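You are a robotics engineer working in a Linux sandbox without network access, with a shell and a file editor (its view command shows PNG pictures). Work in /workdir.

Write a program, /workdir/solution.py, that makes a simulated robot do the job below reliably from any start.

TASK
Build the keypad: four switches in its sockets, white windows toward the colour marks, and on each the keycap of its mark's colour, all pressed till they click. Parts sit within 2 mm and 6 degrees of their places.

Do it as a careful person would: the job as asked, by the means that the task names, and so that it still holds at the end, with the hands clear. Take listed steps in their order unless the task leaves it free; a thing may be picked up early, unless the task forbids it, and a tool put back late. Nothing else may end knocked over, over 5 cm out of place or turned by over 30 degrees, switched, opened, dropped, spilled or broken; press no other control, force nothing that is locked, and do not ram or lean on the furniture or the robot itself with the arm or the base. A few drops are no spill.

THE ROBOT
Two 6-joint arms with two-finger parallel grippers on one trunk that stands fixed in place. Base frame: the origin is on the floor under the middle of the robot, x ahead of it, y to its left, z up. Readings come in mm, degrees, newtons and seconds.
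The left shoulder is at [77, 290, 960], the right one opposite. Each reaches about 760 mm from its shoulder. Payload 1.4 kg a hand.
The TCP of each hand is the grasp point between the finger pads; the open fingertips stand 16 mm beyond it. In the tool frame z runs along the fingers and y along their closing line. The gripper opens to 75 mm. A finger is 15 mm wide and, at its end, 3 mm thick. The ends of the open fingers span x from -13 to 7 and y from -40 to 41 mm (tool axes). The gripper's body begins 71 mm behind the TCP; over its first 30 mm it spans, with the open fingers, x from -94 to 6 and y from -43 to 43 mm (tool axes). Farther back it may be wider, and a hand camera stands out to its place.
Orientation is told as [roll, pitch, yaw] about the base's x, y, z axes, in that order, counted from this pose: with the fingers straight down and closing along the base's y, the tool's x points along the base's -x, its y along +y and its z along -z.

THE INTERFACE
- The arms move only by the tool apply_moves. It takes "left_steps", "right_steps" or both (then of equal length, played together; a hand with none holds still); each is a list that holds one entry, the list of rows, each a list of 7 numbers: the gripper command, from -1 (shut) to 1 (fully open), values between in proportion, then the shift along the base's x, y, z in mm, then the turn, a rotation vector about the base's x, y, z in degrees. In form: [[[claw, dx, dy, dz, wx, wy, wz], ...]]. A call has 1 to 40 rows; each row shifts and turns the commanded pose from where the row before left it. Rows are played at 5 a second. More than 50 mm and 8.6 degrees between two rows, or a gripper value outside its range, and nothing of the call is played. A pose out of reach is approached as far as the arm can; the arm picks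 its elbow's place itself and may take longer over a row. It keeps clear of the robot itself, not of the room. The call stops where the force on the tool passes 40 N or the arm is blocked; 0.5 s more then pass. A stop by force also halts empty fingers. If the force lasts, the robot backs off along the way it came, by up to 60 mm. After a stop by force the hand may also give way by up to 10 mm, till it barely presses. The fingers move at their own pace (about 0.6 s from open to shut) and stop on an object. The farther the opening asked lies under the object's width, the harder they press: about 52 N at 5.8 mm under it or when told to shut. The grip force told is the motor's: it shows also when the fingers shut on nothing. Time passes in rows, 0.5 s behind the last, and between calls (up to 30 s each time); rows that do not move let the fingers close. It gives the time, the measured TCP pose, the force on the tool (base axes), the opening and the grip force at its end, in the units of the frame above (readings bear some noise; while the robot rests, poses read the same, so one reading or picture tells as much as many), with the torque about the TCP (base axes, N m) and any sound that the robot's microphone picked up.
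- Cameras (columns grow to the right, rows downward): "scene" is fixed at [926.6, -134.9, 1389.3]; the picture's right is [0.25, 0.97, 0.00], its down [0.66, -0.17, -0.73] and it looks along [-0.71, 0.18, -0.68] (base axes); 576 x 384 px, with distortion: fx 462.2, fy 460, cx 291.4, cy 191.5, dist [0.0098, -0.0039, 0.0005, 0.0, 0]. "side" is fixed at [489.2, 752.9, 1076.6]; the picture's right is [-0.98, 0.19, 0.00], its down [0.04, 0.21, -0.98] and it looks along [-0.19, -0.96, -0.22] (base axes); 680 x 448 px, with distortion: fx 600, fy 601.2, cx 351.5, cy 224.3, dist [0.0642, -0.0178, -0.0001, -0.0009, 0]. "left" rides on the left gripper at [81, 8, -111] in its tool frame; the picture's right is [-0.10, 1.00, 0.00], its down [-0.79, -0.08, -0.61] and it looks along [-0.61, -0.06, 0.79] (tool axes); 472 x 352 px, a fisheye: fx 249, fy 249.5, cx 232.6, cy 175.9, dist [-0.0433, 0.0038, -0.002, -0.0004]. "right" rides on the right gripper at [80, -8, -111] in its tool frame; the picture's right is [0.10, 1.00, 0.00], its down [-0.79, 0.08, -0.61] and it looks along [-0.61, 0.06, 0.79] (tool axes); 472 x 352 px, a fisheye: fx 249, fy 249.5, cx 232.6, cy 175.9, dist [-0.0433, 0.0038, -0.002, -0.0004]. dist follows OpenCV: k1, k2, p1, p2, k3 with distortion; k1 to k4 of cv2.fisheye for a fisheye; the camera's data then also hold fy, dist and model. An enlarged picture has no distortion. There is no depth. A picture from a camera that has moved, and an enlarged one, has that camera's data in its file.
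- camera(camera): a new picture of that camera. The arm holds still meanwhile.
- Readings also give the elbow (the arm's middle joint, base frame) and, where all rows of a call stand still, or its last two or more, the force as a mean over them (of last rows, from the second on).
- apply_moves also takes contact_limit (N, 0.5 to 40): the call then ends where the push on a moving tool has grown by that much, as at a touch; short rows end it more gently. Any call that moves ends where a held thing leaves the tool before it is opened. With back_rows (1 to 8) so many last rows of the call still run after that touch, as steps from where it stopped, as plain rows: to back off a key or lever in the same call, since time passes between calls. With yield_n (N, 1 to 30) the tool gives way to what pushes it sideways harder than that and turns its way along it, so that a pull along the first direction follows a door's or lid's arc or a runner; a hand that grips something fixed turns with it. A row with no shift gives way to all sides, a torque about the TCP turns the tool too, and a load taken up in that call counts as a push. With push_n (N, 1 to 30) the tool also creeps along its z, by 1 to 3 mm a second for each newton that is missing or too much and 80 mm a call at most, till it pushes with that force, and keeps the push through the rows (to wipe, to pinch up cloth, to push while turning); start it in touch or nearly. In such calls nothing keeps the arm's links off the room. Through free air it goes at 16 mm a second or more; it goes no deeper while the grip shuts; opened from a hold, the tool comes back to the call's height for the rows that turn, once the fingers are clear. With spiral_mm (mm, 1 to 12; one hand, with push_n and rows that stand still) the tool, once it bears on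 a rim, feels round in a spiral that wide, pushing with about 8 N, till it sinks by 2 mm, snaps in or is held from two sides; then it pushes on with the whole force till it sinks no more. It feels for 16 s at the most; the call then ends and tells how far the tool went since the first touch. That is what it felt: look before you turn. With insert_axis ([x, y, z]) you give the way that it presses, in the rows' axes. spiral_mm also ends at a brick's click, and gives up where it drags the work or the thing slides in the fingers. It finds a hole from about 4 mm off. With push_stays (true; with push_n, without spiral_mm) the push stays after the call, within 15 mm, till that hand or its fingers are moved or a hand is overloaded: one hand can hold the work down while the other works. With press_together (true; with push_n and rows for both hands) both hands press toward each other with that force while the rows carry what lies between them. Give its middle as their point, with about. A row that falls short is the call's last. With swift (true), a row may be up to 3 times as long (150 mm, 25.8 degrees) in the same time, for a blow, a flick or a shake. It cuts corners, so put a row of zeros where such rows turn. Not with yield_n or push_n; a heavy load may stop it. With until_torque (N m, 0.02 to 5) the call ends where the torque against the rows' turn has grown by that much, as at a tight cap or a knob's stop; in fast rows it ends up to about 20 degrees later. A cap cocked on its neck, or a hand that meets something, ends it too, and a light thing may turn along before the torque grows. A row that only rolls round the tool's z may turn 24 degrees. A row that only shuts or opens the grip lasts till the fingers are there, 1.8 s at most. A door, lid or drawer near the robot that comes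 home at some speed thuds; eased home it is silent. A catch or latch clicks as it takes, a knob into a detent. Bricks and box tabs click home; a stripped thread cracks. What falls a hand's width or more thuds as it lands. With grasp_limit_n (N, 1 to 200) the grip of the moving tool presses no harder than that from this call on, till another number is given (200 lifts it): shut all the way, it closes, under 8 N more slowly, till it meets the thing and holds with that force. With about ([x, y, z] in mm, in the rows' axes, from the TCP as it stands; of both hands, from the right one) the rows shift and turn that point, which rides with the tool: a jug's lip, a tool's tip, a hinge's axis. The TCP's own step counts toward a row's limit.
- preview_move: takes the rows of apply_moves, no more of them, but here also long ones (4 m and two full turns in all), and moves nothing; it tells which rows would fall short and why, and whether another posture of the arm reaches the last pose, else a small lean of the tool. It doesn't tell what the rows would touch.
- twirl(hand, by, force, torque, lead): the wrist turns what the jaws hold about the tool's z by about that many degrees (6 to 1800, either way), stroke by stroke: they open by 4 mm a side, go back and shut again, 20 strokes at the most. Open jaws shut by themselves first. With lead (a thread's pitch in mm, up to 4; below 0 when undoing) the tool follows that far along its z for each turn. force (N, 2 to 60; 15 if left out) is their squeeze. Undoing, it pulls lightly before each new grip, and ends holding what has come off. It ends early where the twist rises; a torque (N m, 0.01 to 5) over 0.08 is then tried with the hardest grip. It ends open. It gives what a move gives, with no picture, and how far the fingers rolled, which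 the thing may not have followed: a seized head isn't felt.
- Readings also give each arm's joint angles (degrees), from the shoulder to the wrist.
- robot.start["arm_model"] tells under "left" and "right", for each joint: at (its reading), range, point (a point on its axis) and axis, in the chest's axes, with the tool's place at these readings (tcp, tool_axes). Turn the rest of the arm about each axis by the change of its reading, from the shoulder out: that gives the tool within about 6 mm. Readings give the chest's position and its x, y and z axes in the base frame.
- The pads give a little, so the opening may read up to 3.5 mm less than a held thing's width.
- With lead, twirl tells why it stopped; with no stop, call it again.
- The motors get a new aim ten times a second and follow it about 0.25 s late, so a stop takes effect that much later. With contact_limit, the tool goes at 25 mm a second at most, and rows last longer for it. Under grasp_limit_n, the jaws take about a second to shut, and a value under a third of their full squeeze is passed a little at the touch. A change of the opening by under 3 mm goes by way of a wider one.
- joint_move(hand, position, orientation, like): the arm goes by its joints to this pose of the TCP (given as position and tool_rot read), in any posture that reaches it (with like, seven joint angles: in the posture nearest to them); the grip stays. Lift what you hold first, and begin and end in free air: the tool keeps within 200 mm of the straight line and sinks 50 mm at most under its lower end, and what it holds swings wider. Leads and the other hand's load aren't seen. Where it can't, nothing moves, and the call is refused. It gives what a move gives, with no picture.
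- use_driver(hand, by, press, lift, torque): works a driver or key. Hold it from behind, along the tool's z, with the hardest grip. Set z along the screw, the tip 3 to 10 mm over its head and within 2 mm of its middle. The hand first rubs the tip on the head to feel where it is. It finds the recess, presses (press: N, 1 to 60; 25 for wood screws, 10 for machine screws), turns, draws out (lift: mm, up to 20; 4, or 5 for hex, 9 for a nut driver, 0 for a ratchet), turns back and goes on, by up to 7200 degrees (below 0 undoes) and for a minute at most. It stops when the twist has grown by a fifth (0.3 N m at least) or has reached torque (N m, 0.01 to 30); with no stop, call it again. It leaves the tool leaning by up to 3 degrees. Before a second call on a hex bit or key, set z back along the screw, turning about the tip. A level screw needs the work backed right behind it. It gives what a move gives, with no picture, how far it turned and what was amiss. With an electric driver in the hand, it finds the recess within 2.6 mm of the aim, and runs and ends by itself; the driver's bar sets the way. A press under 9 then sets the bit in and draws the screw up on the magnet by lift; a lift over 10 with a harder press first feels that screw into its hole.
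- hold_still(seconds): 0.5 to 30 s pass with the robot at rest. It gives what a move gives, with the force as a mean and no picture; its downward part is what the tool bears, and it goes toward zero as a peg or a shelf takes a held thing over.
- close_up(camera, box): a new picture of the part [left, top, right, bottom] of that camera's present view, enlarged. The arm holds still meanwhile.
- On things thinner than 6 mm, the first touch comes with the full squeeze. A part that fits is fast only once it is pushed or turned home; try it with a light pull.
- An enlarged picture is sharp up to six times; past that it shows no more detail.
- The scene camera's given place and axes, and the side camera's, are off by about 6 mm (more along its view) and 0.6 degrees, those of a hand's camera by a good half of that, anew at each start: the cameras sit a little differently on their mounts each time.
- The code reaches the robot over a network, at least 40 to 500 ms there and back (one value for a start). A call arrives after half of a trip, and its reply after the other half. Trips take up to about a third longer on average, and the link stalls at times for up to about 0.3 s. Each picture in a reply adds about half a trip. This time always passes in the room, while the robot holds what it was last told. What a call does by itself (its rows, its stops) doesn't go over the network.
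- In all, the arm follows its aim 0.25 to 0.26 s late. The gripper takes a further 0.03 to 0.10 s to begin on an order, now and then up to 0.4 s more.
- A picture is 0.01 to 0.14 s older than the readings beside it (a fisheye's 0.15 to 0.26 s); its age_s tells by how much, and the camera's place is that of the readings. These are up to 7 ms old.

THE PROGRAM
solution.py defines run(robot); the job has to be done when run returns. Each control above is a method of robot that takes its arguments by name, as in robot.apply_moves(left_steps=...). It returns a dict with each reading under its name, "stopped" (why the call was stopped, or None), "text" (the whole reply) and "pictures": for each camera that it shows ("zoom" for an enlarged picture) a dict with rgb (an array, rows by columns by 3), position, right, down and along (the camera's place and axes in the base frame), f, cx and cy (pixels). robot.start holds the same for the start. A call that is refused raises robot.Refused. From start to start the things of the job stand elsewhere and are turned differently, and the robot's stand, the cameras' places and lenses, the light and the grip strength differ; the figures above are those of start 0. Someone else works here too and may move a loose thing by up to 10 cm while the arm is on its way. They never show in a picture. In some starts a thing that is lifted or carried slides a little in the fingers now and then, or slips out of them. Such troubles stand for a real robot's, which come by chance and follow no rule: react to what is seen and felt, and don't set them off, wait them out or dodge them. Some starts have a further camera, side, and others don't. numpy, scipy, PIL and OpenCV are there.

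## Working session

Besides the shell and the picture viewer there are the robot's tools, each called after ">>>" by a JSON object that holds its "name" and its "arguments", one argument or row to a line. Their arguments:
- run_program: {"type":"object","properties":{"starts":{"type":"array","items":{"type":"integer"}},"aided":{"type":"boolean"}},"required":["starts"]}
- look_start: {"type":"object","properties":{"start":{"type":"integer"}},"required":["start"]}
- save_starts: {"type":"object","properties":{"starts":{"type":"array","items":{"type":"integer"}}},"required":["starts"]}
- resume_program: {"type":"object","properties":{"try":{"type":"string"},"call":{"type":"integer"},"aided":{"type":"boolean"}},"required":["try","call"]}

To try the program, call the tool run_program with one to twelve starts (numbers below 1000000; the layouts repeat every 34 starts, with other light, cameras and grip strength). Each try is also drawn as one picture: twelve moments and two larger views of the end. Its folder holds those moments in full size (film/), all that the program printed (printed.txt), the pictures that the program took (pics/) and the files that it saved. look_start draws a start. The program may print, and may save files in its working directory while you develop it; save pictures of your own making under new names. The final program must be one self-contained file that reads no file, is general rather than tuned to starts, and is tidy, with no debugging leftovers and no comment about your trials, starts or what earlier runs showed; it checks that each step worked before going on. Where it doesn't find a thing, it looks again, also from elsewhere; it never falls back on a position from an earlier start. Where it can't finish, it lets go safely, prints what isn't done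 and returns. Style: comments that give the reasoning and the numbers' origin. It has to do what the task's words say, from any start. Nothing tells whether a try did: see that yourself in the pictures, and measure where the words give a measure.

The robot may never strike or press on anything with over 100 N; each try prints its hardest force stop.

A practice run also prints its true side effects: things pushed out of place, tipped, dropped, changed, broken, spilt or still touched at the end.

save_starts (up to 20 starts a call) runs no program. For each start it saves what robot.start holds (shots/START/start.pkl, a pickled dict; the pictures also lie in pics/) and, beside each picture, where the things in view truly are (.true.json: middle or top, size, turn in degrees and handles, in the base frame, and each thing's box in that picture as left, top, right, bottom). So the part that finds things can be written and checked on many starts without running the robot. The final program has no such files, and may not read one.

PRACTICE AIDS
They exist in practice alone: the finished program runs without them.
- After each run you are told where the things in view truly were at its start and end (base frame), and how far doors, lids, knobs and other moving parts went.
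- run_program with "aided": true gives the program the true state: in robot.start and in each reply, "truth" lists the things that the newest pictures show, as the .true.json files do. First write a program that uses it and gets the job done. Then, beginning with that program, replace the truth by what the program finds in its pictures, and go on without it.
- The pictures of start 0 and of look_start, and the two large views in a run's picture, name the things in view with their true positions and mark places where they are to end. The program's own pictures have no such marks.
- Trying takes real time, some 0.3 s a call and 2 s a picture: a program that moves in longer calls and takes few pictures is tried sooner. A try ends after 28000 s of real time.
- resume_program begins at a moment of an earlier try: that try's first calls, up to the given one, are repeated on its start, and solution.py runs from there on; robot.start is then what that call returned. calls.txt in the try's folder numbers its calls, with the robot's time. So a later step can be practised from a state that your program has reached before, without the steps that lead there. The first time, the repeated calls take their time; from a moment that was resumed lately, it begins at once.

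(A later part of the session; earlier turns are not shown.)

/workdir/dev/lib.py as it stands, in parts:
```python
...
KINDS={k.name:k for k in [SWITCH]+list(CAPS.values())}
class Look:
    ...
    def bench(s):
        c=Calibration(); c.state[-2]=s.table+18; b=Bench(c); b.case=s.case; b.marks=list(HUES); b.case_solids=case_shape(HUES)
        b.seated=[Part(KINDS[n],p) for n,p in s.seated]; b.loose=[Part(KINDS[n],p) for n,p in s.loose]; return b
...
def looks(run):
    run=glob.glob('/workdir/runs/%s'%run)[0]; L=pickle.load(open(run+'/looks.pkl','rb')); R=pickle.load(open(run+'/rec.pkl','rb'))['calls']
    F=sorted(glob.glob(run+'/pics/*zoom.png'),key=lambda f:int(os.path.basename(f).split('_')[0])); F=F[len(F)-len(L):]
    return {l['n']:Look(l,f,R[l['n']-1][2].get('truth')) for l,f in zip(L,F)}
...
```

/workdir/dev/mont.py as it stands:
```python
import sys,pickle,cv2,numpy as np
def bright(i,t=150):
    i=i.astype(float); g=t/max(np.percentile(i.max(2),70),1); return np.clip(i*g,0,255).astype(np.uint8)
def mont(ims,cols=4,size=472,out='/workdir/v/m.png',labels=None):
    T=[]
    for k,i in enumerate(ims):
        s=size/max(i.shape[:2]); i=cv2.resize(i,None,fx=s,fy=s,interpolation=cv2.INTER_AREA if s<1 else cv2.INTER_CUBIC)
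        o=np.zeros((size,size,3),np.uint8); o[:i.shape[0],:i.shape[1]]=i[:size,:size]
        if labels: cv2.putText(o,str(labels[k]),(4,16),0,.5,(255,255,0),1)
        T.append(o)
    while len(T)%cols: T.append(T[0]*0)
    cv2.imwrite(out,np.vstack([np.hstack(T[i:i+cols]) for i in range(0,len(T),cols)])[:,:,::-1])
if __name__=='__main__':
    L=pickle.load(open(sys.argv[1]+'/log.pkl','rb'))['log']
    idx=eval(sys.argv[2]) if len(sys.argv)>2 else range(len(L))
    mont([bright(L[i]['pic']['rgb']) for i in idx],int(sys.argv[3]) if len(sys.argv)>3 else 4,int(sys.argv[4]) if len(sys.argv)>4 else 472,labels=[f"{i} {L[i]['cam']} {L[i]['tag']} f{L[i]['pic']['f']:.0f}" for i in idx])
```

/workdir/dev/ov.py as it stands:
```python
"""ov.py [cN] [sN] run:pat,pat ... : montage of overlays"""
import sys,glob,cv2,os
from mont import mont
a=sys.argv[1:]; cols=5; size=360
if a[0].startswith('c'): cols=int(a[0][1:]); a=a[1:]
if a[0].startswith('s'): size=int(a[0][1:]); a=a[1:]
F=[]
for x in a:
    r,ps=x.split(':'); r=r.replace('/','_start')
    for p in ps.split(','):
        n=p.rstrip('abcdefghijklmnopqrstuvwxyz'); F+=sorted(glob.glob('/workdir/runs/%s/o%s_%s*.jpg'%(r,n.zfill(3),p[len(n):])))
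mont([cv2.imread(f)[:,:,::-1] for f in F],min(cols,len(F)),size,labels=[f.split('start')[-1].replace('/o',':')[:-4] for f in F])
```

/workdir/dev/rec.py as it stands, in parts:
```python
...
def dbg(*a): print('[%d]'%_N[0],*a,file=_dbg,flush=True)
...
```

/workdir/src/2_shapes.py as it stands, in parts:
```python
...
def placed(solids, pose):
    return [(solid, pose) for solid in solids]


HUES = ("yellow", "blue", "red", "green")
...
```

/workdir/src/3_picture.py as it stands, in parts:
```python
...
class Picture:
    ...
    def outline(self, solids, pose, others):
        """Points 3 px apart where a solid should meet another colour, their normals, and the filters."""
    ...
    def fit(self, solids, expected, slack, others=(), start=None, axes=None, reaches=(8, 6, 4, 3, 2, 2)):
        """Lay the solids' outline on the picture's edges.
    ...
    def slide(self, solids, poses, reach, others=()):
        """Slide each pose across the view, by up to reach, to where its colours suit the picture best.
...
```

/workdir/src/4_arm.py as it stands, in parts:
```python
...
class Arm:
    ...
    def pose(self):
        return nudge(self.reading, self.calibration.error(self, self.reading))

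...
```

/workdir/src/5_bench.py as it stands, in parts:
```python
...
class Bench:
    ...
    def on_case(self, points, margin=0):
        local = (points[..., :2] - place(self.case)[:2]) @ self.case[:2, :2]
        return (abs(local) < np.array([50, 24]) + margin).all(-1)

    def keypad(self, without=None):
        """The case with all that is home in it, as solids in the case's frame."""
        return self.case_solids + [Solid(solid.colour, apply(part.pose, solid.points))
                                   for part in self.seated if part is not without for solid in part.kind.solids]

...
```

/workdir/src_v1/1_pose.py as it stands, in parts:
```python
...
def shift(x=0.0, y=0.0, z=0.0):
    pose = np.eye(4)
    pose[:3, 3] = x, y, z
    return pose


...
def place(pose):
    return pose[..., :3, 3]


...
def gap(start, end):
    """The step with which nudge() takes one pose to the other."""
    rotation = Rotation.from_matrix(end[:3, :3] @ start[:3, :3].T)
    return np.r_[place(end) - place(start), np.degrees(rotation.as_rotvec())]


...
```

>>> {"name": "run_program", "arguments": {
  "starts": [37,52,53,54,55,57,58,59],
  "aided": true
}}

```text
start 37: the program ran to its end; ended at 799 s after 463 calls; force stops 0; side effects: none; picture: runs/025_start37/film.png
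truly, at the start (base frame, mm): keypad case middle [486.0, -98.0, 759.0], turned -60.0 degrees; key switch middle [406.0, -11.0, 759.0], turned -156.0 degrees; key switch middle [393.0, 54.0, 759.0], turned -83.0 degrees; key switch middle [530.0, 52.0, 759.0], turned 25.0 degrees; key switch middle [585.0, -9.0, 759.0], turned 110.0 degrees; green keycap middle [346.0, 44.0, 755.0], turned 79.0 degrees; red keycap middle [428.0, -39.0, 755.0], turned -49.0 degrees; blue keycap middle [353.0, 129.0, 755.0], turned 85.0 degrees; yellow keycap middle [444.0, 107.0, 755.0], turned -13.0 degrees; switch holder middle [501.0, -1.0, 754.0], turned -45.0 degrees; red circuit board middle [484.0, 244.0, 753.0], turned -45.0 degrees; antistatic brush middle [546.0, 159.0, 758.0], turned -37.0 degrees; parts tray middle [648.0, 76.0, 758.0], turned -45.0 degrees; heat key middle [687.0, 144.0, 770.0], slid to -0.0 (shut 0.0, open 2.0); screen warmer middle [680.0, 257.0, 761.0], turned -45.0 degrees; test key middle [538.0, 434.0, 768.0], slid to -0.0 (shut 0.0, open 2.0)
truly, at the end (base frame, mm): keypad case middle [487.0, -99.0, 759.0], turned -61.0 degrees; key switch middle [507.0, -120.0, 769.0], turned -61.0 degrees; key switch middle [498.0, -104.0, 769.0], turned -61.0 degrees; key switch middle [479.0, -70.0, 769.0], turned -60.0 degrees; key switch middle [488.0, -87.0, 769.0], turned -61.0 degrees; green keycap middle [479.0, -70.0, 779.0], turned 120.0 degrees; red keycap middle [488.0, -87.0, 779.0], turned -61.0 degrees; blue keycap middle [498.0, -104.0, 779.0], turned 118.0 degrees; yellow keycap middle [507.0, -120.0, 779.0], turned 30.0 degrees; red circuit board middle [484.0, 244.0, 753.0], turned -45.0 degrees; tweezer leg middle [240.0, 507.0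, 755.0], turned to -0.0 degrees (shut 0.0, open 4.0); pair of tweezers middle [234.0, 519.0, 755.0], turned -89.0 degrees; inner frame middle [273.0, 566.0, 757.0], turned -78.0 degrees; test key middle [538.0, 434.0, 768.0], slid to -0.0 (shut 0.0, open 2.0); battery tester middle [539.0, 468.0, 759.0], turned -45.0 degrees; swivel cap middle [233.0, 586.0, 758.0], turned to -0.0 degrees (shut 0.0, open 360.0)
truly, parts that move: heat key slides from 0 (shut) to 2 (open) mm: -0 at the start, -0 to -0 on the way, -0 at the end; test key slides from 0 (shut) to 2 (open) mm: -0 at the start, -0 to -0 on the way, -0 at the end; tweezer leg turns from 0 (shut) to 4 (open) degrees: -0 at the start, -0 to -0 on the way, -0 at the end; swivel cap turns from 0 (shut) to 360 (open) degrees: -0 at the start, -0 to -0 on the way, -0 at the end; top pedestal drawer slides from 0 (shut) to 455 (open) mm: 0 at the start, 0 to 0 on the way, 0 at the end
All four switches and keycaps are home.

start 52: the program ran to its end; ended at 1308 s after 784 calls; force stops 0; side effects: none; picture: runs/025_start52/film.png
truly, at the start (base frame, mm): keypad case middle [370.0, 79.0, 759.0], turned -158.0 degrees; key switch middle [569.0, 62.0, 759.0], turned 65.0 degrees; key switch middle [381.0, -58.0, 759.0], turned 39.0 degrees; key switch middle [438.0, -94.0, 759.0], turned 9.0 degrees; key switch middle [473.0, 61.0, 759.0], turned -62.0 degrees; green keycap middle [581.0, -24.0, 755.0], turned -10.0 degrees; red keycap middle [520.0, 13.0, 755.0], turned 72.0 degrees; blue keycap middle [624.0, -16.0, 755.0], turned 50.0 degrees; yellow keycap middle [342.0, -50.0, 755.0], turned 164.0 degrees; parts tray middle [345.0, -162.0, 758.0], turned 180.0 degrees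; switch holder middle [395.0, -3.0, 754.0], turned 180.0 degrees; heat key middle [366.0, -237.0, 770.0], slid to -0.0 (shut 0.0, open 2.0); antistatic brush middle [476.0, -148.0, 758.0], turned -172.0 degrees; screen warmer middle [450.0, -313.0, 761.0], turned 180.0 degrees; red circuit board middle [580.0, -165.0, 753.0], turned 180.0 degrees
truly, at the end (base frame, mm): keypad case middle [307.0, 55.0, 759.0], turned -159.0 degrees; key switch middle [300.0, 45.0, 769.0], turned -159.0 degrees; key switch middle [318.0, 52.0, 769.0], turned -159.0 degrees; key switch middle [336.0, 58.0, 769.0], turned -159.0 degrees; key switch middle [283.0, 38.0, 769.0], turned -159.0 degrees; green keycap middle [336.0, 58.0, 779.0], turned 108.0 degrees; red keycap middle [318.0, 52.0, 779.0], turned -159.0 degrees; blue keycap middle [300.0, 45.0, 779.0], turned 115.0 degrees; yellow keycap middle [283.0, 38.0, 779.0], turned -151.0 degrees; heat key middle [366.0, -237.0, 770.0], slid to -0.0 (shut 0.0, open 2.0); screen warmer middle [450.0, -313.0, 761.0], turned 180.0 degrees; parts tray middle [345.0, -162.0, 758.0], turned 180.0 degrees; screen cloth middle [368.0, -498.0, 753.0], its own corners [[446.0, -425.0, 752.0], [300.0, -421.0, 754.0], [291.0, -567.0, 753.0], [438.0, -571.0, 753.0]], 100% lying open; antistatic brush middle [476.0, -148.0, 758.0], turned -172.0 degrees; red circuit board middle [580.0, -165.0, 753.0], turned 180.0 degrees; switch holder middle [395.0, -3.0, 754.0], turned 180.0 degrees
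truly, parts that move: heat key slides from 0 (shut) to 2 (open) mm: -0 at the start, -0 to -0 on the way, -0 at the end; top pedestal drawer slides from 0 (shut) to 455 (open) mm: 0 at the start, 0 to 0 on the way, 0 at the end; test key slides from 0 (shut) to 2 (open) mm: -0 at the start, -0 to -0 on the way, -0 at the end
Setback: the case is not where it was
Setback: the yellow keycap lies otherwise than it did
Setback: the case is not where it was
Setback: the case is not where it was
Setback: the case is not where it was
Setback: the case is not where it was
Setback: the case is not where it was
Setback: the case is not where it was
Setback: the case is not where it was
Setback: the case is not where it was
Setback: the case is not where it was
Setback: the case is not where it was
Setback: the case is not where it was
Setback: the case is not where it was
Setback: the case is not where it was
Setback: the case is not where it was
Setback: the case is not where it was
Setback: the case is not where it was
Setback: the case is not where it was
Setback: the case is not where it was
Setback: the case is not where it was
Setback: the case is not where it was
Setback: the case is not where it was
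Setback: the case is not where it was
All parts are in place, but not all keycaps are known to be latched and straight.

start 53: the program ran to its end; ended at 1004 s after 570 calls; force stops 0; side effects: none; picture: runs/025_start53/film.png
truly, at the start (base frame, mm): keypad case middle [463.0, 46.0, 759.0], turned -164.0 degrees; key switch middle [557.0, -10.0, 759.0], turned -70.0 degrees; key switch middle [380.0, 102.0, 759.0], turned 21.0 degrees; key switch middle [537.0, -42.0, 759.0], turned 1.0 degrees; key switch middle [552.0, 161.0, 759.0], turned -113.0 degrees; green keycap middle [415.0, 145.0, 755.0], turned 90.0 degrees; red keycap middle [530.0, 220.0, 755.0], turned -139.0 degrees; blue keycap middle [611.0, 148.0, 755.0], turned 43.0 degrees; yellow keycap middle [467.0, 260.0, 755.0], turned 66.0 degrees; red circuit board middle [520.0, 350.0, 753.0], turned -45.0 degrees; antistatic brush middle [581.0, 264.0, 758.0], turned -37.0 degrees; switch holder middle [536.0, 105.0, 754.0], turned -45.0 degrees; tweezer leg middle [275.0, 613.0, 755.0], turned to -0.0 degrees (shut 0.0, open 4.0); pair of tweezers middle [269.0, 625.0, 755.0], turned -89.0 degrees; test key middle [573.0, 540.0, 768.0], slid to -0.0 (shut 0.0, open 2.0); inner frame middle [308.0, 672.0, 757.0], turned -78.0 degrees
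truly, at the end (base frame, mm): keypad case middle [464.0, 44.0, 759.0], turned -165.0 degrees; key switch middle [475.0, 40.0, 769.0], turned -165.0 degrees; key switch middle [438.0, 30.0, 769.0], turned -165.0 degrees; key switch middle [493.0, 45.0, 769.0], turned -165.0 degrees; key switch middle [456.0, 35.0, 769.0], turned -165.0 degrees; green keycap middle [493.0, 45.0, 779.0], turned -164.0 degrees; red keycap middle [475.0, 40.0, 779.0], turned -166.0 degrees; blue keycap middle [456.0, 35.0, 779.0], turned 105.0 degrees; yellow keycap middle [438.0, 30.0, 779.0], turned 15.0 degrees; red circuit board middle [520.0, 350.0, 753.0], turned -45.0 degrees; pair of tweezers middle [269.0, 625.0, 755.0], turned -89.0 degrees; tweezer leg middle [275.0, 613.0, 755.0], turned to -0.0 degrees (shut 0.0, open 4.0); antistatic brush middle [581.0, 264.0, 758.0], turned -37.0 degrees; switch holder middle [536.0, 105.0, 754.0], turned -45.0 degrees; inner frame middle [308.0, 672.0, 757.0], turned -78.0 degrees; test key middle [573.0, 540.0, 768.0], slid to -0.0 (shut 0.0, open 2.0)
truly, parts that move: tweezer leg turns from 0 (shut) to 4 (open) degrees: -0 at the start, -0 to -0 on the way, -0 at the end; test key slides from 0 (shut) to 2 (open) mm: -0 at the start, -0 to -0 on the way, -0 at the end; heat key slides from 0 (shut) to 2 (open) mm: -0 at the start, -0 to -0 on the way, -0 at the end; top pedestal drawer slides from 0 (shut) to 455 (open) mm: 0 at the start, 0 to 0 on the way, 0 at the end
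Setback: the switch lies otherwise than it did
Setback: the switch lies otherwise than it did
Setback: the switch lies otherwise than it did
All four switches and keycaps are home.

start 54: the program ran to its end; ended at 714 s after 431 calls; force stops 0; side effects: none; picture: runs/025_start54/film.png
truly, at the start (base frame, mm): keypad case middle [472.0, 130.0, 759.0], turned 60.0 degrees; key switch middle [384.0, 36.0, 759.0], turned 85.0 degrees; key switch middle [411.0, -41.0, 759.0], turned -152.0 degrees; key switch middle [338.0, 31.0, 759.0], turned 129.0 degrees; key switch middle [534.0, -43.0, 759.0], turned 160.0 degrees; green keycap middle [453.0, -151.0, 755.0], turned 3.0 degrees; red keycap middle [341.0, -31.0, 755.0], turned 24.0 degrees; blue keycap middle [341.0, -118.0, 755.0], turned 157.0 degrees; yellow keycap middle [384.0, -144.0, 755.0], turned -7.0 degrees; switch holder middle [453.0, -55.0, 754.0], turned -90.0 degrees; parts tray middle [612.0, -105.0, 758.0], turned -90.0 degrees; antistatic brush middle [598.0, 26.0, 758.0], turned -82.0 degrees; heat key middle [687.0, -84.0, 770.0], slid to -0.0 (shut 0.0, open 2.0); red circuit board middle [615.0, 130.0, 753.0], turned -90.0 degrees
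truly, at the end (base frame, mm): keypad case middle [472.0, 129.0, 759.0], turned 61.0 degrees; key switch middle [480.0, 158.0, 769.0], turned 60.0 degrees; key switch middle [470.0, 141.0, 769.0], turned 61.0 degrees; key switch middle [461.0, 125.0, 769.0], turned 61.0 degrees; key switch middle [452.0, 108.0, 769.0], turned 60.0 degrees; green keycap middle [452.0, 108.0, 779.0], turned 61.0 degrees; red keycap middle [461.0, 125.0, 779.0], turned -119.0 degrees; blue keycap middle [470.0, 141.0, 779.0], turned 60.0 degrees; yellow keycap middle [480.0, 158.0, 779.0], turned 150.0 degrees; switch holder middle [453.0, -55.0, 754.0], turned -90.0 degrees; pair of tweezers middle [632.0, 501.0, 755.0], turned -134.0 degrees; tweezer leg middle [628.0, 488.0, 755.0], turned to -0.0 degrees (shut 0.0, open 4.0); red circuit board middle [615.0, 130.0, 753.0], turned -90.0 degrees; parts tray middle [612.0, -105.0, 758.0], turned -90.0 degrees
truly, parts that move: heat key slides from 0 (shut) to 2 (open) mm: -0 at the start, -0 to -0 on the way, -0 at the end; tweezer leg turns from 0 (shut) to 4 (open) degrees: -0 at the start, -0 to -0 on the way, -0 at the end; top pedestal drawer slides from 0 (shut) to 455 (open) mm: 0 at the start, 0 to 0 on the way, 0 at the end
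All four switches and keycaps are home.

start 55: the program ran to its end; ended at 678 s after 428 calls; force stops 0; side effects: none; picture: runs/025_start55/film.png
truly, at the start (base frame, mm): keypad case middle [434.0, 121.0, 759.0], turned -49.0 degrees; key switch middle [381.0, 312.0, 759.0], turned -9.0 degrees; key switch middle [540.0, 195.0, 759.0], turned 180.0 degrees; key switch middle [348.0, 122.0, 759.0], turned -130.0 degrees; key switch middle [346.0, 256.0, 759.0], turned 107.0 degrees; green keycap middle [472.0, 27.0, 755.0], turned -23.0 degrees; red keycap middle [341.0, 189.0, 755.0], turned 99.0 degrees; blue keycap middle [560.0, 140.0, 755.0], turned -125.0 degrees; yellow keycap middle [420.0, 55.0, 755.0], turned -13.0 degrees; red circuit board middle [484.0, 386.0, 753.0], turned -45.0 degrees; switch holder middle [501.0, 140.0, 754.0], turned -45.0 degrees; antistatic brush middle [546.0, 300.0, 758.0], turned -37.0 degrees; test key middle [538.0, 575.0, 768.0], slid to -0.0 (shut 0.0, open 2.0); tweezer leg middle [240.0, 648.0, 755.0], turned to -0.0 degrees (shut 0.0, open 4.0); pair of tweezers middle [234.0, 660.0, 755.0], turned -89.0 degrees; parts tray middle [648.0, 217.0, 758.0], turned -45.0 degrees
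truly, at the end (base frame, mm): keypad case middle [434.0, 122.0, 759.0], turned -50.0 degrees; key switch middle [446.0, 119.0, 769.0], turned -50.0 degrees; key switch middle [421.0, 148.0, 769.0], turned -50.0 degrees; key switch middle [458.0, 104.0, 769.0], turned -50.0 degrees; key switch middle [433.0, 133.0, 769.0], turned -50.0 degrees; green keycap middle [421.0, 148.0, 779.0], turned -140.0 degrees; red keycap middle [433.0, 133.0, 779.0], turned 41.0 degrees; blue keycap middle [446.0, 119.0, 779.0], turned -140.0 degrees; yellow keycap middle [458.0, 104.0, 779.0], turned -140.0 degrees; red circuit board middle [484.0, 386.0, 753.0], turned -45.0 degrees; antistatic brush middle [546.0, 300.0, 758.0], turned -37.0 degrees; switch holder middle [501.0, 140.0, 754.0], turned -45.0 degrees; tweezer leg middle [240.0, 648.0, 755.0], turned to -0.0 degrees (shut 0.0, open 4.0); pair of tweezers middle [234.0, 660.0, 755.0], turned -89.0 degrees; test key middle [538.0, 575.0, 768.0], slid to -0.0 (shut 0.0, open 2.0); parts tray middle [648.0, 217.0, 758.0], turned -45.0 degrees
truly, parts that move: test key slides from 0 (shut) to 2 (open) mm: -0 at the start, -0 to -0 on the way, -0 at the end; tweezer leg turns from 0 (shut) to 4 (open) degrees: -0 at the start, -0 to -0 on the way, -0 at the end; heat key slides from 0 (shut) to 2 (open) mm: -0 at the start, -0 to -0 on the way, -0 at the end; top pedestal drawer slides from 0 (shut) to 455 (open) mm: 0 at the start, 0 to 0 on the way, 0 at the end
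All four switches and keycaps are home.

start 57: the program ran to its end; ended at 868 s after 458 calls; force stops 0; side effects: none; picture: runs/025_start57/film.png
truly, at the start (base frame, mm): keypad case middle [392.0, -57.0, 759.0], turned -88.0 degrees; key switch middle [511.0, -23.0, 759.0], turned 23.0 degrees; key switch middle [423.0, 154.0, 759.0], turned 173.0 degrees; key switch middle [393.0, 108.0, 759.0], turned 161.0 degrees; key switch middle [477.0, -154.0, 759.0], turned 117.0 degrees; green keycap middle [347.0, 103.0, 755.0], turned 106.0 degrees; red keycap middle [539.0, -160.0, 755.0], turned 43.0 degrees; blue keycap middle [324.0, 26.0, 755.0], turned 153.0 degrees; yellow keycap middle [502.0, -89.0, 755.0], turned 5.0 degrees; switch holder middle [453.0, -55.0, 754.0], turned -90.0 degrees; parts tray middle [612.0, -105.0, 758.0], turned -90.0 degrees; pair of tweezers middle [632.0, 501.0, 755.0], turned -134.0 degrees; antistatic brush middle [598.0, 26.0, 758.0], turned -82.0 degrees; tweezer leg middle [628.0, 488.0, 755.0], turned to -0.0 degrees (shut 0.0, open 4.0)
truly, at the end (base frame, mm): keypad case middle [392.0, -57.0, 759.0], turned -88.0 degrees; key switch middle [398.0, -28.0, 769.0], turned -88.0 degrees; key switch middle [399.0, -47.0, 769.0], turned -88.0 degrees; key switch middle [399.0, -66.0, 769.0], turned -88.0 degrees; key switch middle [400.0, -85.0, 769.0], turned -88.0 degrees; green keycap middle [398.0, -28.0, 779.0], turned 91.0 degrees; red keycap middle [399.0, -47.0, 779.0], turned -178.0 degrees; blue keycap middle [399.0, -66.0, 779.0], turned -88.0 degrees; yellow keycap middle [400.0, -85.0, 779.0], turned -179.0 degrees; switch holder middle [453.0, -55.0, 754.0], turned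 -90.0 degrees; pair of tweezers middle [632.0, 501.0, 755.0], turned -134.0 degrees; tweezer leg middle [628.0, 488.0, 755.0], turned to -0.0 degrees (shut 0.0, open 4.0); red circuit board middle [615.0, 130.0, 753.0], turned -90.0 degrees; parts tray middle [612.0, -105.0, 758.0], turned -90.0 degrees
truly, parts that move: tweezer leg turns from 0 (shut) to 4 (open) degrees: -0 at the start, -0 to -0 on the way, -0 at the end; heat key slides from 0 (shut) to 2 (open) mm: -0 at the start, -0 to -0 on the way, -0 at the end; test key slides from 0 (shut) to 2 (open) mm: -0 at the start, -0 to -0 on the way, -0 at the end; top pedestal drawer slides from 0 (shut) to 455 (open) mm: 0 at the start, 0 to 0 on the way, 0 at the end
Setback: the switch is not where it was
All four switches and keycaps are home.

start 58: the program ran to its end; ended at 734 s after 410 calls; force stops 0; side effects: none; picture: runs/025_start58/film.png
truly, at the start (base frame, mm): keypad case middle [449.0, 18.0, 759.0], turned -45.0 degrees; key switch middle [340.0, 191.0, 759.0], turned 5.0 degrees; key switch middle [362.0, 222.0, 759.0], turned -87.0 degrees; key switch middle [358.0, 99.0, 759.0], turned 49.0 degrees; key switch middle [318.0, 108.0, 759.0], turned -25.0 degrees; green keycap middle [512.0, -63.0, 755.0], turned -89.0 degrees; red keycap middle [501.0, 179.0, 755.0], turned -43.0 degrees; blue keycap middle [452.0, -66.0, 755.0], turned -19.0 degrees; yellow keycap middle [379.0, 8.0, 755.0], turned 124.0 degrees; red circuit board middle [484.0, 315.0, 753.0], turned -45.0 degrees; antistatic brush middle [546.0, 229.0, 758.0], turned -37.0 degrees; switch holder middle [501.0, 69.0, 754.0], turned -45.0 degrees; test key middle [538.0, 504.0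, 768.0], slid to -0.0 (shut 0.0, open 2.0); tweezer leg middle [240.0, 578.0, 755.0], turned to -0.0 degrees (shut 0.0, open 4.0); pair of tweezers middle [234.0, 589.0, 755.0], turned -89.0 degrees; battery tester middle [539.0, 539.0, 759.0], turned -45.0 degrees
truly, at the end (base frame, mm): keypad case middle [449.0, 18.0, 759.0], turned -45.0 degrees; key switch middle [434.0, 43.0, 769.0], turned -45.0 degrees; key switch middle [447.0, 30.0, 769.0], turned -45.0 degrees; key switch middle [461.0, 17.0, 769.0], turned -45.0 degrees; key switch middle [474.0, 3.0, 769.0], turned -45.0 degrees; green keycap middle [434.0, 43.0, 779.0], turned 135.0 degrees; red keycap middle [447.0, 30.0, 779.0], turned -44.0 degrees; blue keycap middle [461.0, 17.0, 779.0], turned -45.0 degrees; yellow keycap middle [474.0, 3.0, 779.0], turned -134.0 degrees; red circuit board middle [484.0, 315.0, 753.0], turned -45.0 degrees; tweezer leg middle [240.0, 578.0, 755.0], turned to -0.0 degrees (shut 0.0, open 4.0); pair of tweezers middle [234.0, 589.0, 755.0], turned -89.0 degrees; antistatic brush middle [546.0, 229.0, 758.0], turned -37.0 degrees; test key middle [538.0, 504.0, 768.0], slid to -0.0 (shut 0.0, open 2.0); inner frame middle [273.0, 636.0, 757.0], turned -78.0 degrees; battery tester middle [539.0, 539.0, 759.0], turned -45.0 degrees
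truly, parts that move: test key slides from 0 (shut) to 2 (open) mm: -0 at the start, -0 to -0 on the way, -0 at the end; tweezer leg turns from 0 (shut) to 4 (open) degrees: -0 at the start, -0 to -0 on the way, -0 at the end; heat key slides from 0 (shut) to 2 (open) mm: -0 at the start, -0 to -0 on the way, -0 at the end; top pedestal drawer slides from 0 (shut) to 455 (open) mm: 0 at the start, 0 to 0 on the way, 0 at the end
All four switches and keycaps are home.

start 59: the program ran to its end; ended at 826 s after 477 calls; force stops 0; side effects: none; picture: runs/025_start59/film.png
truly, at the start (base frame, mm): keypad case middle [436.0, 67.0, 759.0], turned 175.0 degrees; key switch middle [521.0, 102.0, 759.0], turned -125.0 degrees; key switch middle [351.0, 64.0, 759.0], turned -162.0 degrees; key switch middle [572.0, 33.0, 759.0], turned 38.0 degrees; key switch middle [585.0, -82.0, 759.0], turned 108.0 degrees; green keycap middle [303.0, 85.0, 755.0], turned -22.0 degrees; red keycap middle [542.0, -92.0, 755.0], turned 148.0 degrees; blue keycap middle [322.0, -77.0, 755.0], turned -169.0 degrees; yellow keycap middle [433.0, -84.0, 755.0], turned 17.0 degrees; parts tray middle [345.0, -162.0, 758.0], turned 180.0 degrees; heat key middle [366.0, -237.0, 770.0], slid to -0.0 (shut 0.0, open 2.0); switch holder middle [395.0, -3.0, 754.0], turned 180.0 degrees; antistatic brush middle [476.0, -148.0, 758.0], turned -172.0 degrees; screen warmer middle [450.0, -313.0, 761.0], turned 180.0 degrees; red circuit board middle [580.0, -165.0, 753.0], turned 180.0 degrees; screen cloth middle [368.0, -498.0, 753.0], its own corners [[446.0, -425.0, 752.0], [300.0, -421.0, 754.0], [291.0, -567.0, 753.0], [438.0, -571.0, 753.0]], 100%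 lying open
truly, at the end (base frame, mm): keypad case middle [438.0, 66.0, 759.0], turned 176.0 degrees; key switch middle [428.0, 60.0, 769.0], turned 176.0 degrees; key switch middle [409.0, 61.0, 769.0], turned 176.0 degrees; key switch middle [446.0, 58.0, 769.0], turned 176.0 degrees; key switch middle [465.0, 57.0, 769.0], turned 175.0 degrees; green keycap middle [465.0, 57.0, 779.0], turned 85.0 degrees; red keycap middle [446.0, 58.0, 779.0], turned 175.0 degrees; blue keycap middle [428.0, 60.0, 779.0], turned -95.0 degrees; yellow keycap middle [409.0, 61.0, 779.0], turned -94.0 degrees; heat key middle [366.0, -237.0, 770.0], slid to -0.0 (shut 0.0, open 2.0); screen warmer middle [450.0, -313.0, 761.0], turned 180.0 degrees; parts tray middle [345.0, -162.0, 758.0], turned 180.0 degrees; screen cloth middle [368.0, -498.0, 753.0], its own corners [[446.0, -425.0, 752.0], [300.0, -421.0, 754.0], [291.0, -567.0, 753.0], [438.0, -571.0, 753.0]], 100% lying open; antistatic brush middle [476.0, -148.0, 758.0], turned -172.0 degrees; red circuit board middle [580.0, -165.0, 753.0], turned 180.0 degrees; switch holder middle [395.0, -3.0, 754.0], turned 180.0 degrees
truly, parts that move: heat key slides from 0 (shut) to 2 (open) mm: -0 at the start, -0 to -0 on the way, -0 at the end; top pedestal drawer slides from 0 (shut) to 455 (open) mm: 0 at the start, 0 to 0 on the way, 0 at the end; test key slides from 0 (shut) to 2 (open) mm: -0 at the start, -0 to -0 on the way, -0 at the end
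All four switches and keycaps are home.
```

```bash
cd /workdir/dev; grep -v identify /workdir/runs/025_start52/dbg.txt | grep -E 'SETBACK|STEP|SEATED|CHECK|STRAIGHT|spot_case|HEARD pop|seat ' | cut -c1-130 | head -90
```

```text
[6] spot_case (364 76 768.0 h18 t0)
[12] SETBACK the case is not where it was 0.53
[16] spot_case (300 54 771.9 h18 t0)
[60] STEP switch (379 -59 746.1 h-142 t0) left pitch 0>-0 key2 (319 45 759.7 h20 t0) cost 0.0 t105
[90]  seat switch open 0.71 0.0 0.2 1.9 -1.2 0.1 0.1 left p10
[95] SEATED switch Fmax 5
[95] STEP switch (435 -96 746.6 h-172 t0) right pitch 20>20 table (420 -80 756.7 h120 t0) cost 9.7 t58
[123] STEP switch (421 -81 758.3 h120 t1) right pitch -1>1 key3 (332 55 766.3 h20 t1) cost 0.0 t213
[153]  seat switch open 1.00 -0.5 -0.3 1.7 -0.5 0.3 0.2 right p10
[159] SEATED switch Fmax 8
[159] STEP switch (567 59 746.8 h-116 t0) left pitch 25>25 table (420 60 756.6 h-135 t0) cost 10.4 t174
[188] STEP switch (422 60 756.4 h-135 t0) left pitch -5>-5 key1 (298 42 766.2 h21 t0) cost 0.4 t319
[215]  seat switch open 0.68 0.5 0.6 0.4 1.0 0.4 0.3 left p5
[220] SEATED switch Fmax 8
[220] STEP switch (473 58 744.4 h117 t1) left pitch 20>20 key0 (279 34 766.3 h21 t1) cost 11.1 t372
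[250]  seat switch open 1.00 0.4 0.5 1.7 -0.4 0.1 -0.0 left p15
[255] SEATED switch Fmax 12
[255] STEP yellow keycap (340 -51 738.1 h-17 t0) right pitch -10>-10 key0 (277 35 773.9 h-69 t1) cost 23.3 t279
[261] SETBACK the yellow keycap lies otherwise than it did 0.36
[261] STEP yellow keycap (339 -53 749.3 h74 t1) right pitch -10>-10 key0 (277 35 773.9 h111 t1) cost 1.6 t446
[288]  seat yellow keycap open 0.97 -0.2 -0.1 2.0 -0.7 -0.2 -0.9 right p10
[294] SEATED yellow keycap Fmax 10
[294] STEP red keycap (518 10 738.4 h71 t1) left pitch 30>30 table (400 40 748.3 h90 t0) cost 24.4 t438
[322] STEP red keycap (403 39 749.5 h91 t2) left pitch 1>-0 key2 (314 50 772.4 h-159 t1) cost 0.0 t546
[349]  seat red keycap open 0.99 -0.1 0.0 1.7 -0.5 -0.2 1.4 left p5
[354] SEATED red keycap Fmax 8
[354] STEP green keycap (578 -28 738.3 h79 t1) left pitch 40>40 table (400 40 747.7 h90 t0) cost 23.6 t597
[383] STEP green keycap (402 40 750.5 h91 t1) left pitch 1>0 key3 (332 56 771.8 h-159 t1) cost 0.0 t640
[410]  seat green keycap open 1.00 -0.1 -0.2 1.7 -0.3 0.4 -3.5 left p10
[416] SEATED green keycap Fmax 12
[416] STEP blue keycap (620 -14 732.5 h48 t1) right pitch 39>40 table (400 40 747.7 h90 t0) cost 40.3 t506
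[448] STEP blue keycap (401 42 747.7 h90 t0) left pitch -5>-5 key1 (295 43 771.8 h111 t1) cost 0.4 t700
[469] HEARD pop
[471] HEARD pop
[481]  seat blue keycap twisted 0.98 -0.2 -0.1 1.6 0.1 -0.7 3.6 left p6
[481] STRAIGHTEN
[491] SETBACK the case is not where it was 0.59
[495] spot_case (302 54 766.0 h18 t0)
[500]  seat blue keycap twisted 0.76 -0.1 -0.1 1.3 -1.0 0.1 3.5 left p10
[500] STRAIGHTEN
[510] SETBACK the case is not where it was 0.59
[514] spot_case (302 52 765.6 h18 t0)
[519]  seat blue keycap open 0.75 -0.1 -0.1 1.3 -1.1 0.2 3.5 left p10
[527] SEATED blue keycap Fmax 12
[527] CHECK
[531]  seat yellow keycap twisted 0.86 -0.0 -0.1 0.0 -0.3 -0.1 7.7 left p11
[531] STRAIGHTEN
[535] SETBACK the case is not where it was 0.52
[539] spot_case (304 54 765.4 h24 t0)
[540] CHECK
[544]  seat yellow keycap twisted 0.86 -0.0 -0.1 0.1 -0.2 -0.0 7.6 left p10
[544] STRAIGHTEN
[548] SETBACK the case is not where it was 0.50
[552] spot_case (304 54 765.2 h24 t0)
[553] CHECK
[557]  seat yellow keycap twisted 0.87 -0.0 -0.1 0.0 -0.2 -0.1 7.7 left p11
[557] STRAIGHTEN
[561] SETBACK the case is not where it was 0.50
[565] spot_case (304 54 765.1 h24 t0)
[566] CHECK
[570]  seat yellow keycap twisted 0.86 -0.0 -0.0 0.1 -0.1 0.1 7.6 left p10
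[570] STRAIGHTEN
[574] SETBACK the case is not where it was 0.53
[578] spot_case (304 54 765.0 h24 t0)
[579] CHECK
[583]  seat yellow keycap twisted 0.86 -0.0 -0.1 0.0 -0.2 0.0 7.7 left p10
[583] STRAIGHTEN
[587] SETBACK the case is not where it was 0.52
[591] spot_case (304 54 765.0 h24 t0)
[592] CHECK
[596]  seat yellow keycap twisted 0.87 -0.0 -0.1 0.0 -0.3 -0.1 7.8 left p10
[596] STRAIGHTEN
[600] SETBACK the case is not where it was 0.51
[604] spot_case (304 54 764.9 h24 t0)
[605] CHECK
[609]  seat yellow keycap twisted 0.86 -0.0 -0.0 0.1 -0.1 -0.2 7.8 left p10
[609] STRAIGHTEN
[613] SETBACK the case is not where it was 0.47
[617] spot_case (304 54 764.8 h24 t0)
[618] CHECK
[622]  seat yellow keycap twisted 0.86 -0.0 -0.1 0.0 -0.2 -0.1 7.8 left p10
[622] STRAIGHTEN
[626] SETBACK the case is not where it was 0.50
[630] spot_case (304 54 764.8 h24 t0)
[631] CHECK
[635]  seat yellow keycap twisted 0.85 -0.0 -0.0 0.1 -0.0 -0.1 7.7 left p10
[635] STRAIGHTEN
[639] SETBACK the case is not where it was 0.50
[643] spot_case (304 54 764.7 h24 t0)
[644] CHECK
```

```bash
cd /workdir/dev; awk -F'[][]' '$2<=70' /workdir/runs/025_start52/dbg.txt | grep -v False | cut -c1-130 | head -50; awk -F'[][]' '$2>=448 && $2<=536' /workdir/runs/025_start52/dbg.txt | cut -c1-130; python3 ov.py c4 s400 025/52:7,12,17,20,469,481seat,491fail,510fail,531seat,535fail,548fail,613fail
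```

```text
[6] spot_case (364 76 768.0 h18 t0)
[7] case left 1.00 0.0 3.8 5.5 -0.2 -0.5 2.1
[11] fingertips left 0.96 3.5 -1.7 -7.6 0.1 -0.2 0.3
[12] SETBACK the case is not where it was 0.53
[16] spot_case (300 54 771.9 h18 t0)
[17] case left 1.00 2.1 -2.8 -6.3 -0.2 -0.1 1.4
[23] fingertips right 0.95 1.5 4.4 -3.4 -0.2 0.1 0.1
[24] case right 0.98 -7.9 11.9 13.5 3.0 -0.2 2.4
[28] case right 0.98 0.4 0.0 -0.1 0.6 0.2 -0.2
[32] case right 0.93 0.8 -1.5 -1.2 -1.0 -0.3 -0.1
[39] identify switch 376.0 -54.0 (379 -59 746.1 h-142 t0) 0.85 merit 1.60
[40] identify switch 432.0 -90.0 (435 -96 746.6 h-172 t0) 0.96 merit 1.81
[41] identify switch 560.0 62.0 (567 59 746.8 h-116 t0) 0.94 merit 1.43
[43] identify switch 468.0 62.0 (473 58 744.4 h117 t1) 0.99 merit 1.82
[44] identify yellow keycap 338.0 -46.0 (340 -51 738.1 h-17 t0) 1.00 merit 1.82
[45] identify blue keycap 292.0 60.0 (293 64 770.5 h-105 t92) 0.58 merit 0.43
[48] identify red keycap 510.0 16.0 (518 10 738.4 h71 t1) 1.00 merit 1.54
[49] identify green keycap 568.0 -20.0 (578 -28 738.3 h79 t1) 0.99 merit 1.52
[60] identify blue keycap 608.0 -2.0 (620 -14 732.5 h48 t1) 0.92 merit 1.61
[60] STEP switch (379 -59 746.1 h-142 t0) left pitch 0>-0 key2 (319 45 759.7 h20 t0) cost 0.0 t105
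[64]  part 0.83 -4.9 -7.5 1.9 -0.5 -0.6 0.2 | miss -3.4 -7.7 -26.4
[66]  part 0.83 -0.4 -0.0 -0.3 -0.1 0.1 0.0 | miss -1.4 0.3 -14.6
[68]  part 0.79 0.2 1.1 0.2 -0.1 -0.1 0.1 | miss -1.0 0.8 0.2
[69]  grip 14.2
[448]  part 0.89 1.0 0.3 -0.1 0.2 -0.4 0.5 | miss 1.6 -1.3 -24.7
[448] STEP blue keycap (401 42 747.7 h90 t0) left pitch -5>-5 key1 (295 43 771.8 h111 t1) cost 0.4 t700
[454]  part 1.00 -0.9 -3.2 -1.2 -0.5 0.6 -0.3 | miss -0.2 -2.0 -30.6
[456]  part 0.99 -0.3 0.4 0.2 -0.1 -0.1 0.1 | miss -0.5 0.1 -12.9
[458]  part 0.87 0.3 0.1 -0.1 0.6 -0.1 0.4 | miss 0.1 0.4 -0.5
[459]  grip 17.0
[461]  held 0.86 0.5 0.8 0.5 -1.1 -0.3 0.1 | at  F-1
[464] case left 0.86 -0.7 0.1 0.2 -0.3 0.3 -0.4
[464]  held 0.92 -0.1 -0.0 -0.1 0.1 -0.0 0.0 | at 0.6 -0.5 26.2 0.4 -0.2 0.3 F0
[466]  held 0.92 -0.0 0.0 -0.0 0.2 0.0 -0.0 | at 0.3 -0.4 16.6 0.2 -0.4 0.2 F-0
[468]  held 0.86 0.0 -0.0 0.1 -0.1 -0.5 0.0 | at 0.5 -0.0 10.2 -0.1 -0.4 -0.0 F2
[469] HEARD pop
[470]  held 0.81 -0.0 0.0 0.1 -0.2 -0.4 -0.1 | at 0.8 0.4 3.1 -0.2 -0.4 -0.1 F8
[471] HEARD pop
[474] case left 0.61 0.8 -0.2 -0.4 0.5 -0.3 0.4
[474] case left 0.61 0.8 -0.2 -0.4 0.5 -0.3 0.4
[474]  held 0.85 -0.0 -0.0 -0.0 -0.2 -0.1 0.1 | at -0.3 0.8 2.5 -0.8 0.2 -0.4 F5
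[481] case left 0.68 1.7 0.9 1.6 -1.1 -0.2 0.2
[481]  seat blue keycap twisted 0.98 -0.2 -0.1 1.6 0.1 -0.7 3.6 left p6
[481] STRAIGHTEN
[485] case left 0.65 -0.9 -0.0 -1.3 1.0 0.0 0.0
[488] case left 0.65 -0.7 -0.8 -0.2 0.1 0.0 -0.1
[488] case left 0.65 -0.7 -0.8 -0.2 0.1 0.0 -0.1
[491] SETBACK the case is not where it was 0.59
[495] spot_case (302 54 766.0 h18 t0)
[496] case left 0.84 1.8 -0.3 -0.0 -0.5 -0.1 3.8
[500] case left 0.82 -3.0 -1.2 0.9 -0.4 -0.0 -0.0
[500]  seat blue keycap twisted 0.76 -0.1 -0.1 1.3 -1.0 0.1 3.5 left p10
[500] STRAIGHTEN
[504] case left 0.65 1.0 0.7 -1.7 0.8 -0.5 -0.1
[507] case left 0.64 -0.2 -0.1 -0.0 0.0 -0.1 0.0
[507] case left 0.64 -0.2 -0.1 -0.0 0.0 -0.1 0.0
[510] SETBACK the case is not where it was 0.59
[514] spot_case (302 52 765.6 h18 t0)
[515] case left 0.86 1.4 1.0 -0.4 -0.4 -0.1 3.6
[519] case left 0.82 -2.5 -0.3 1.1 -0.3 0.1 0.2
[519]  seat blue keycap open 0.75 -0.1 -0.1 1.3 -1.1 0.2 3.5 left p10
[526] HEARD snap
[527]  push F12 drift 1.1 steps 5
[527] SEATED blue keycap Fmax 12
[527] CHECK
[531] case left 0.72 -0.3 -0.3 0.3 -0.0 0.0 -0.1
[531]  seat yellow keycap twisted 0.86 -0.0 -0.1 0.0 -0.3 -0.1 7.7 left p11
[531] STRAIGHTEN
[535] SETBACK the case is not where it was 0.52
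```

View /workdir/v/m.png

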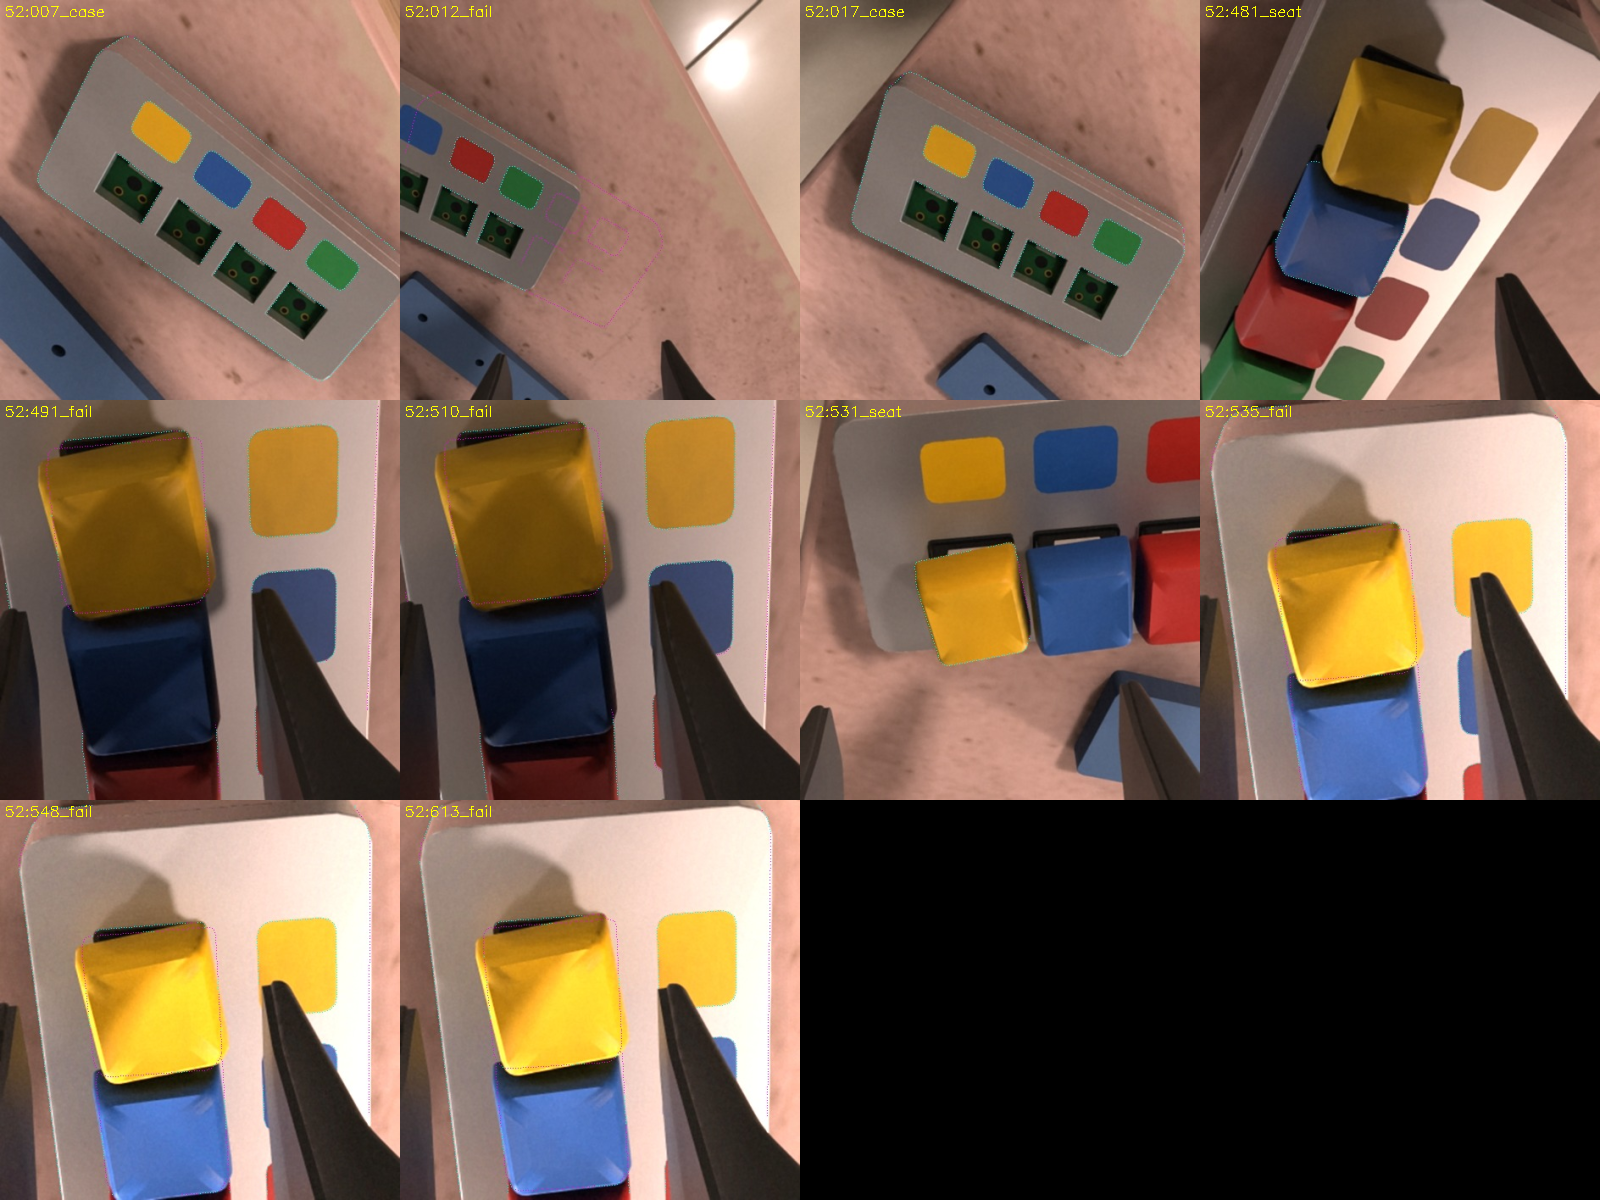

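```bash
cd /workdir/dev; cat > cs.py <<'E'
from lib import *
import re
def one(run):
    out=[]
    L=looks(run); F=glob.glob(f'/workdir/runs/{run}/o*_case.jpg')+glob.glob(f'/workdir/runs/{run}/o*_fail.jpg')
    txt=open(f'/workdir/runs/{run}/dbg.txt').read()
    bad={int(n) for n in re.findall(r'\[(\d+)\] SETBACK the case',txt)}
    ns={int(re.search(r'o(\d+)_',f)[1]) for f in F if 'case' in f}|bad
    for n in sorted(ns):
        if n not in L: continue
        l=L[n]; b=l.bench(); p=l.pic; solids=b.keypad()
        if len(b.seated)<4 and n%3 and n not in bad: continue
        others=[pair for part in b.loose if b.on_case(place(part.pose)) for pair in placed(part.kind.solids,part.pose)]
        if l.hold is not None: others+=placed(KINDS[l.part[0]].solids,l.pose@l.hold)
        res=[]
        for off in (0,19):
            c=b.case@shift(off)
            start=p.slide(solids[1:],[c],(25 if n<40 else 10) if not off else 6,others)[0][1]
            seen=p.fit(solids,c,[10,10,10,3,3,8],others,start,reaches=(16,12,8,6,4,3,2,2))
            marks=[s for s in b.case_solids if s.colour in HUES]
            rest=placed([s for s in solids if s not in marks],seen.pose)+others
            m=p.fit(marks,seen.pose,[.05]*6,rest,reaches=(2,))
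            sc=p.slide(marks,[seen.pose],0,rest)[0][0]
            res+=[seen.share,m.share,len(p.outline(marks,seen.pose,rest)[0]),sc,norm(gap(b.case,seen.pose)[:2])]
        out.append((run,n,n in bad,len(b.seated),*res))
    return out
if __name__=='__main__':
    from multiprocessing import Pool
    runs=sorted(os.path.basename(r) for r in glob.glob('/workdir/runs/025_*')+glob.glob('/workdir/runs/024_start[34]*'))
    with Pool(2) as P: R=sum(P.map(one,runs),[])
    pickle.dump(R,open('/tmp/cs.pkl','wb'))
    A=np.array([r[4:] for r in R]); print(len(A))
    print('good',np.percentile(A[:,:5],[0,1,5,50,100],axis=0)); al=A[A[:,9]>12]; print('alias',len(al),np.percentile(al[:,5:],[0,50,95,99,100],axis=0))
    for r in R:
        if r[4]<.6 or r[5]<.75: print(r[0],r[1:4],np.array(r[4:9]))
E
time timeout 570 python3 cs.py | head -70
```

```text
548
good [[  0.09   0.    37.    -1.36   0.02]
 [  0.28   0.34  51.94  -0.28   0.05]
 [  0.54   0.98 154.35   0.22   0.13]
 [  0.89   1.   284.     0.98   0.86]
 [  1.     1.   415.     2.34  27.21]]
alias 391 [[  0.03   0.     0.    -2.46  12.02]
 [  0.44   0.38 238.    -0.93  19.39]
 [  0.82   0.92 356.    -0.13  27.48]
 [  0.87   0.98 389.1   -0.01  30.39]
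 [  0.97   1.   401.     1.45  32.58]]
024_start35 (392, False, 7) [ 0.09  0.1  45.   -0.04 12.27]
024_start35 (394, False, 7) [ 0.28  0.35 37.    0.   11.25]
024_start37 (21, True, 0) [  0.55   0.58 222.    -0.2   15.03]
024_start48 (446, False, 7) [ 0.21  0.02 51.   -0.06 13.82]
025_start37 (21, True, 0) [  0.55   0.57 207.    -0.32  14.71]
025_start52 (12, True, 0) [  0.53   0.57 199.    -1.36  27.21]
025_start52 (281, False, 4) [ 0.17  0.33 42.   -0.12  9.56]
025_start52 (491, True, 7) [  0.59   0.99 248.     0.41   0.48]
025_start52 (510, True, 7) [  0.59   0.95 252.     0.43   1.37]
025_start52 (535, True, 8) [  0.52   0.99 166.     0.29   1.54]
025_start52 (548, True, 8) [  0.5    1.   141.     0.23   1.31]
025_start52 (561, True, 8) [  0.5    1.   149.     0.19   1.49]
025_start52 (574, True, 8) [  0.53   1.   160.     0.28   1.99]
025_start52 (587, True, 8) [  0.52   1.   161.     0.26   1.45]
025_start52 (600, True, 8) [  0.51   1.   164.     0.26   0.76]
025_start52 (613, True, 8) [  0.47   1.   141.     0.23   0.27]
025_start52 (626, True, 8) [  0.5    1.   169.     0.31   0.05]
025_start52 (639, True, 8) [  0.5    1.   161.     0.21   0.86]
025_start52 (652, True, 8) [  0.53   0.99 169.     0.3    1.61]
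025_start52 (665, True, 8) [  0.5    1.   155.     0.18   1.14]
025_start52 (678, True, 8) [  0.48   1.   130.     0.2    0.8 ]
025_start52 (691, True, 8) [  0.47   1.   117.     0.18   1.61]
025_start52 (704, True, 8) [  0.51   1.   157.     0.21   0.83]
025_start52 (717, True, 8) [  0.49   1.   164.     0.24   0.66]
025_start52 (730, True, 8) [  0.5    1.   172.     0.27   0.56]
025_start52 (743, True, 8) [  0.51   1.   171.     0.33   0.34]
025_start52 (756, True, 8) [  0.48   1.   135.     0.2    0.46]
025_start52 (769, True, 8) [  0.5    1.   163.     0.27   0.51]
025_start52 (782, True, 8) [  0.5    1.   160.     0.25   0.6 ]
025_start54 (343, False, 7) [ 0.17  0.29 53.   -0.28 12.48]
025_start57 (297, False, 5) [ 0.28  0.   39.   -0.07 12.53]
025_start57 (299, False, 5) [ 0.16  0.16 51.    0.04 10.89]
real	9m10.638s
user	18m8.128s
sys	0m2.092s
```

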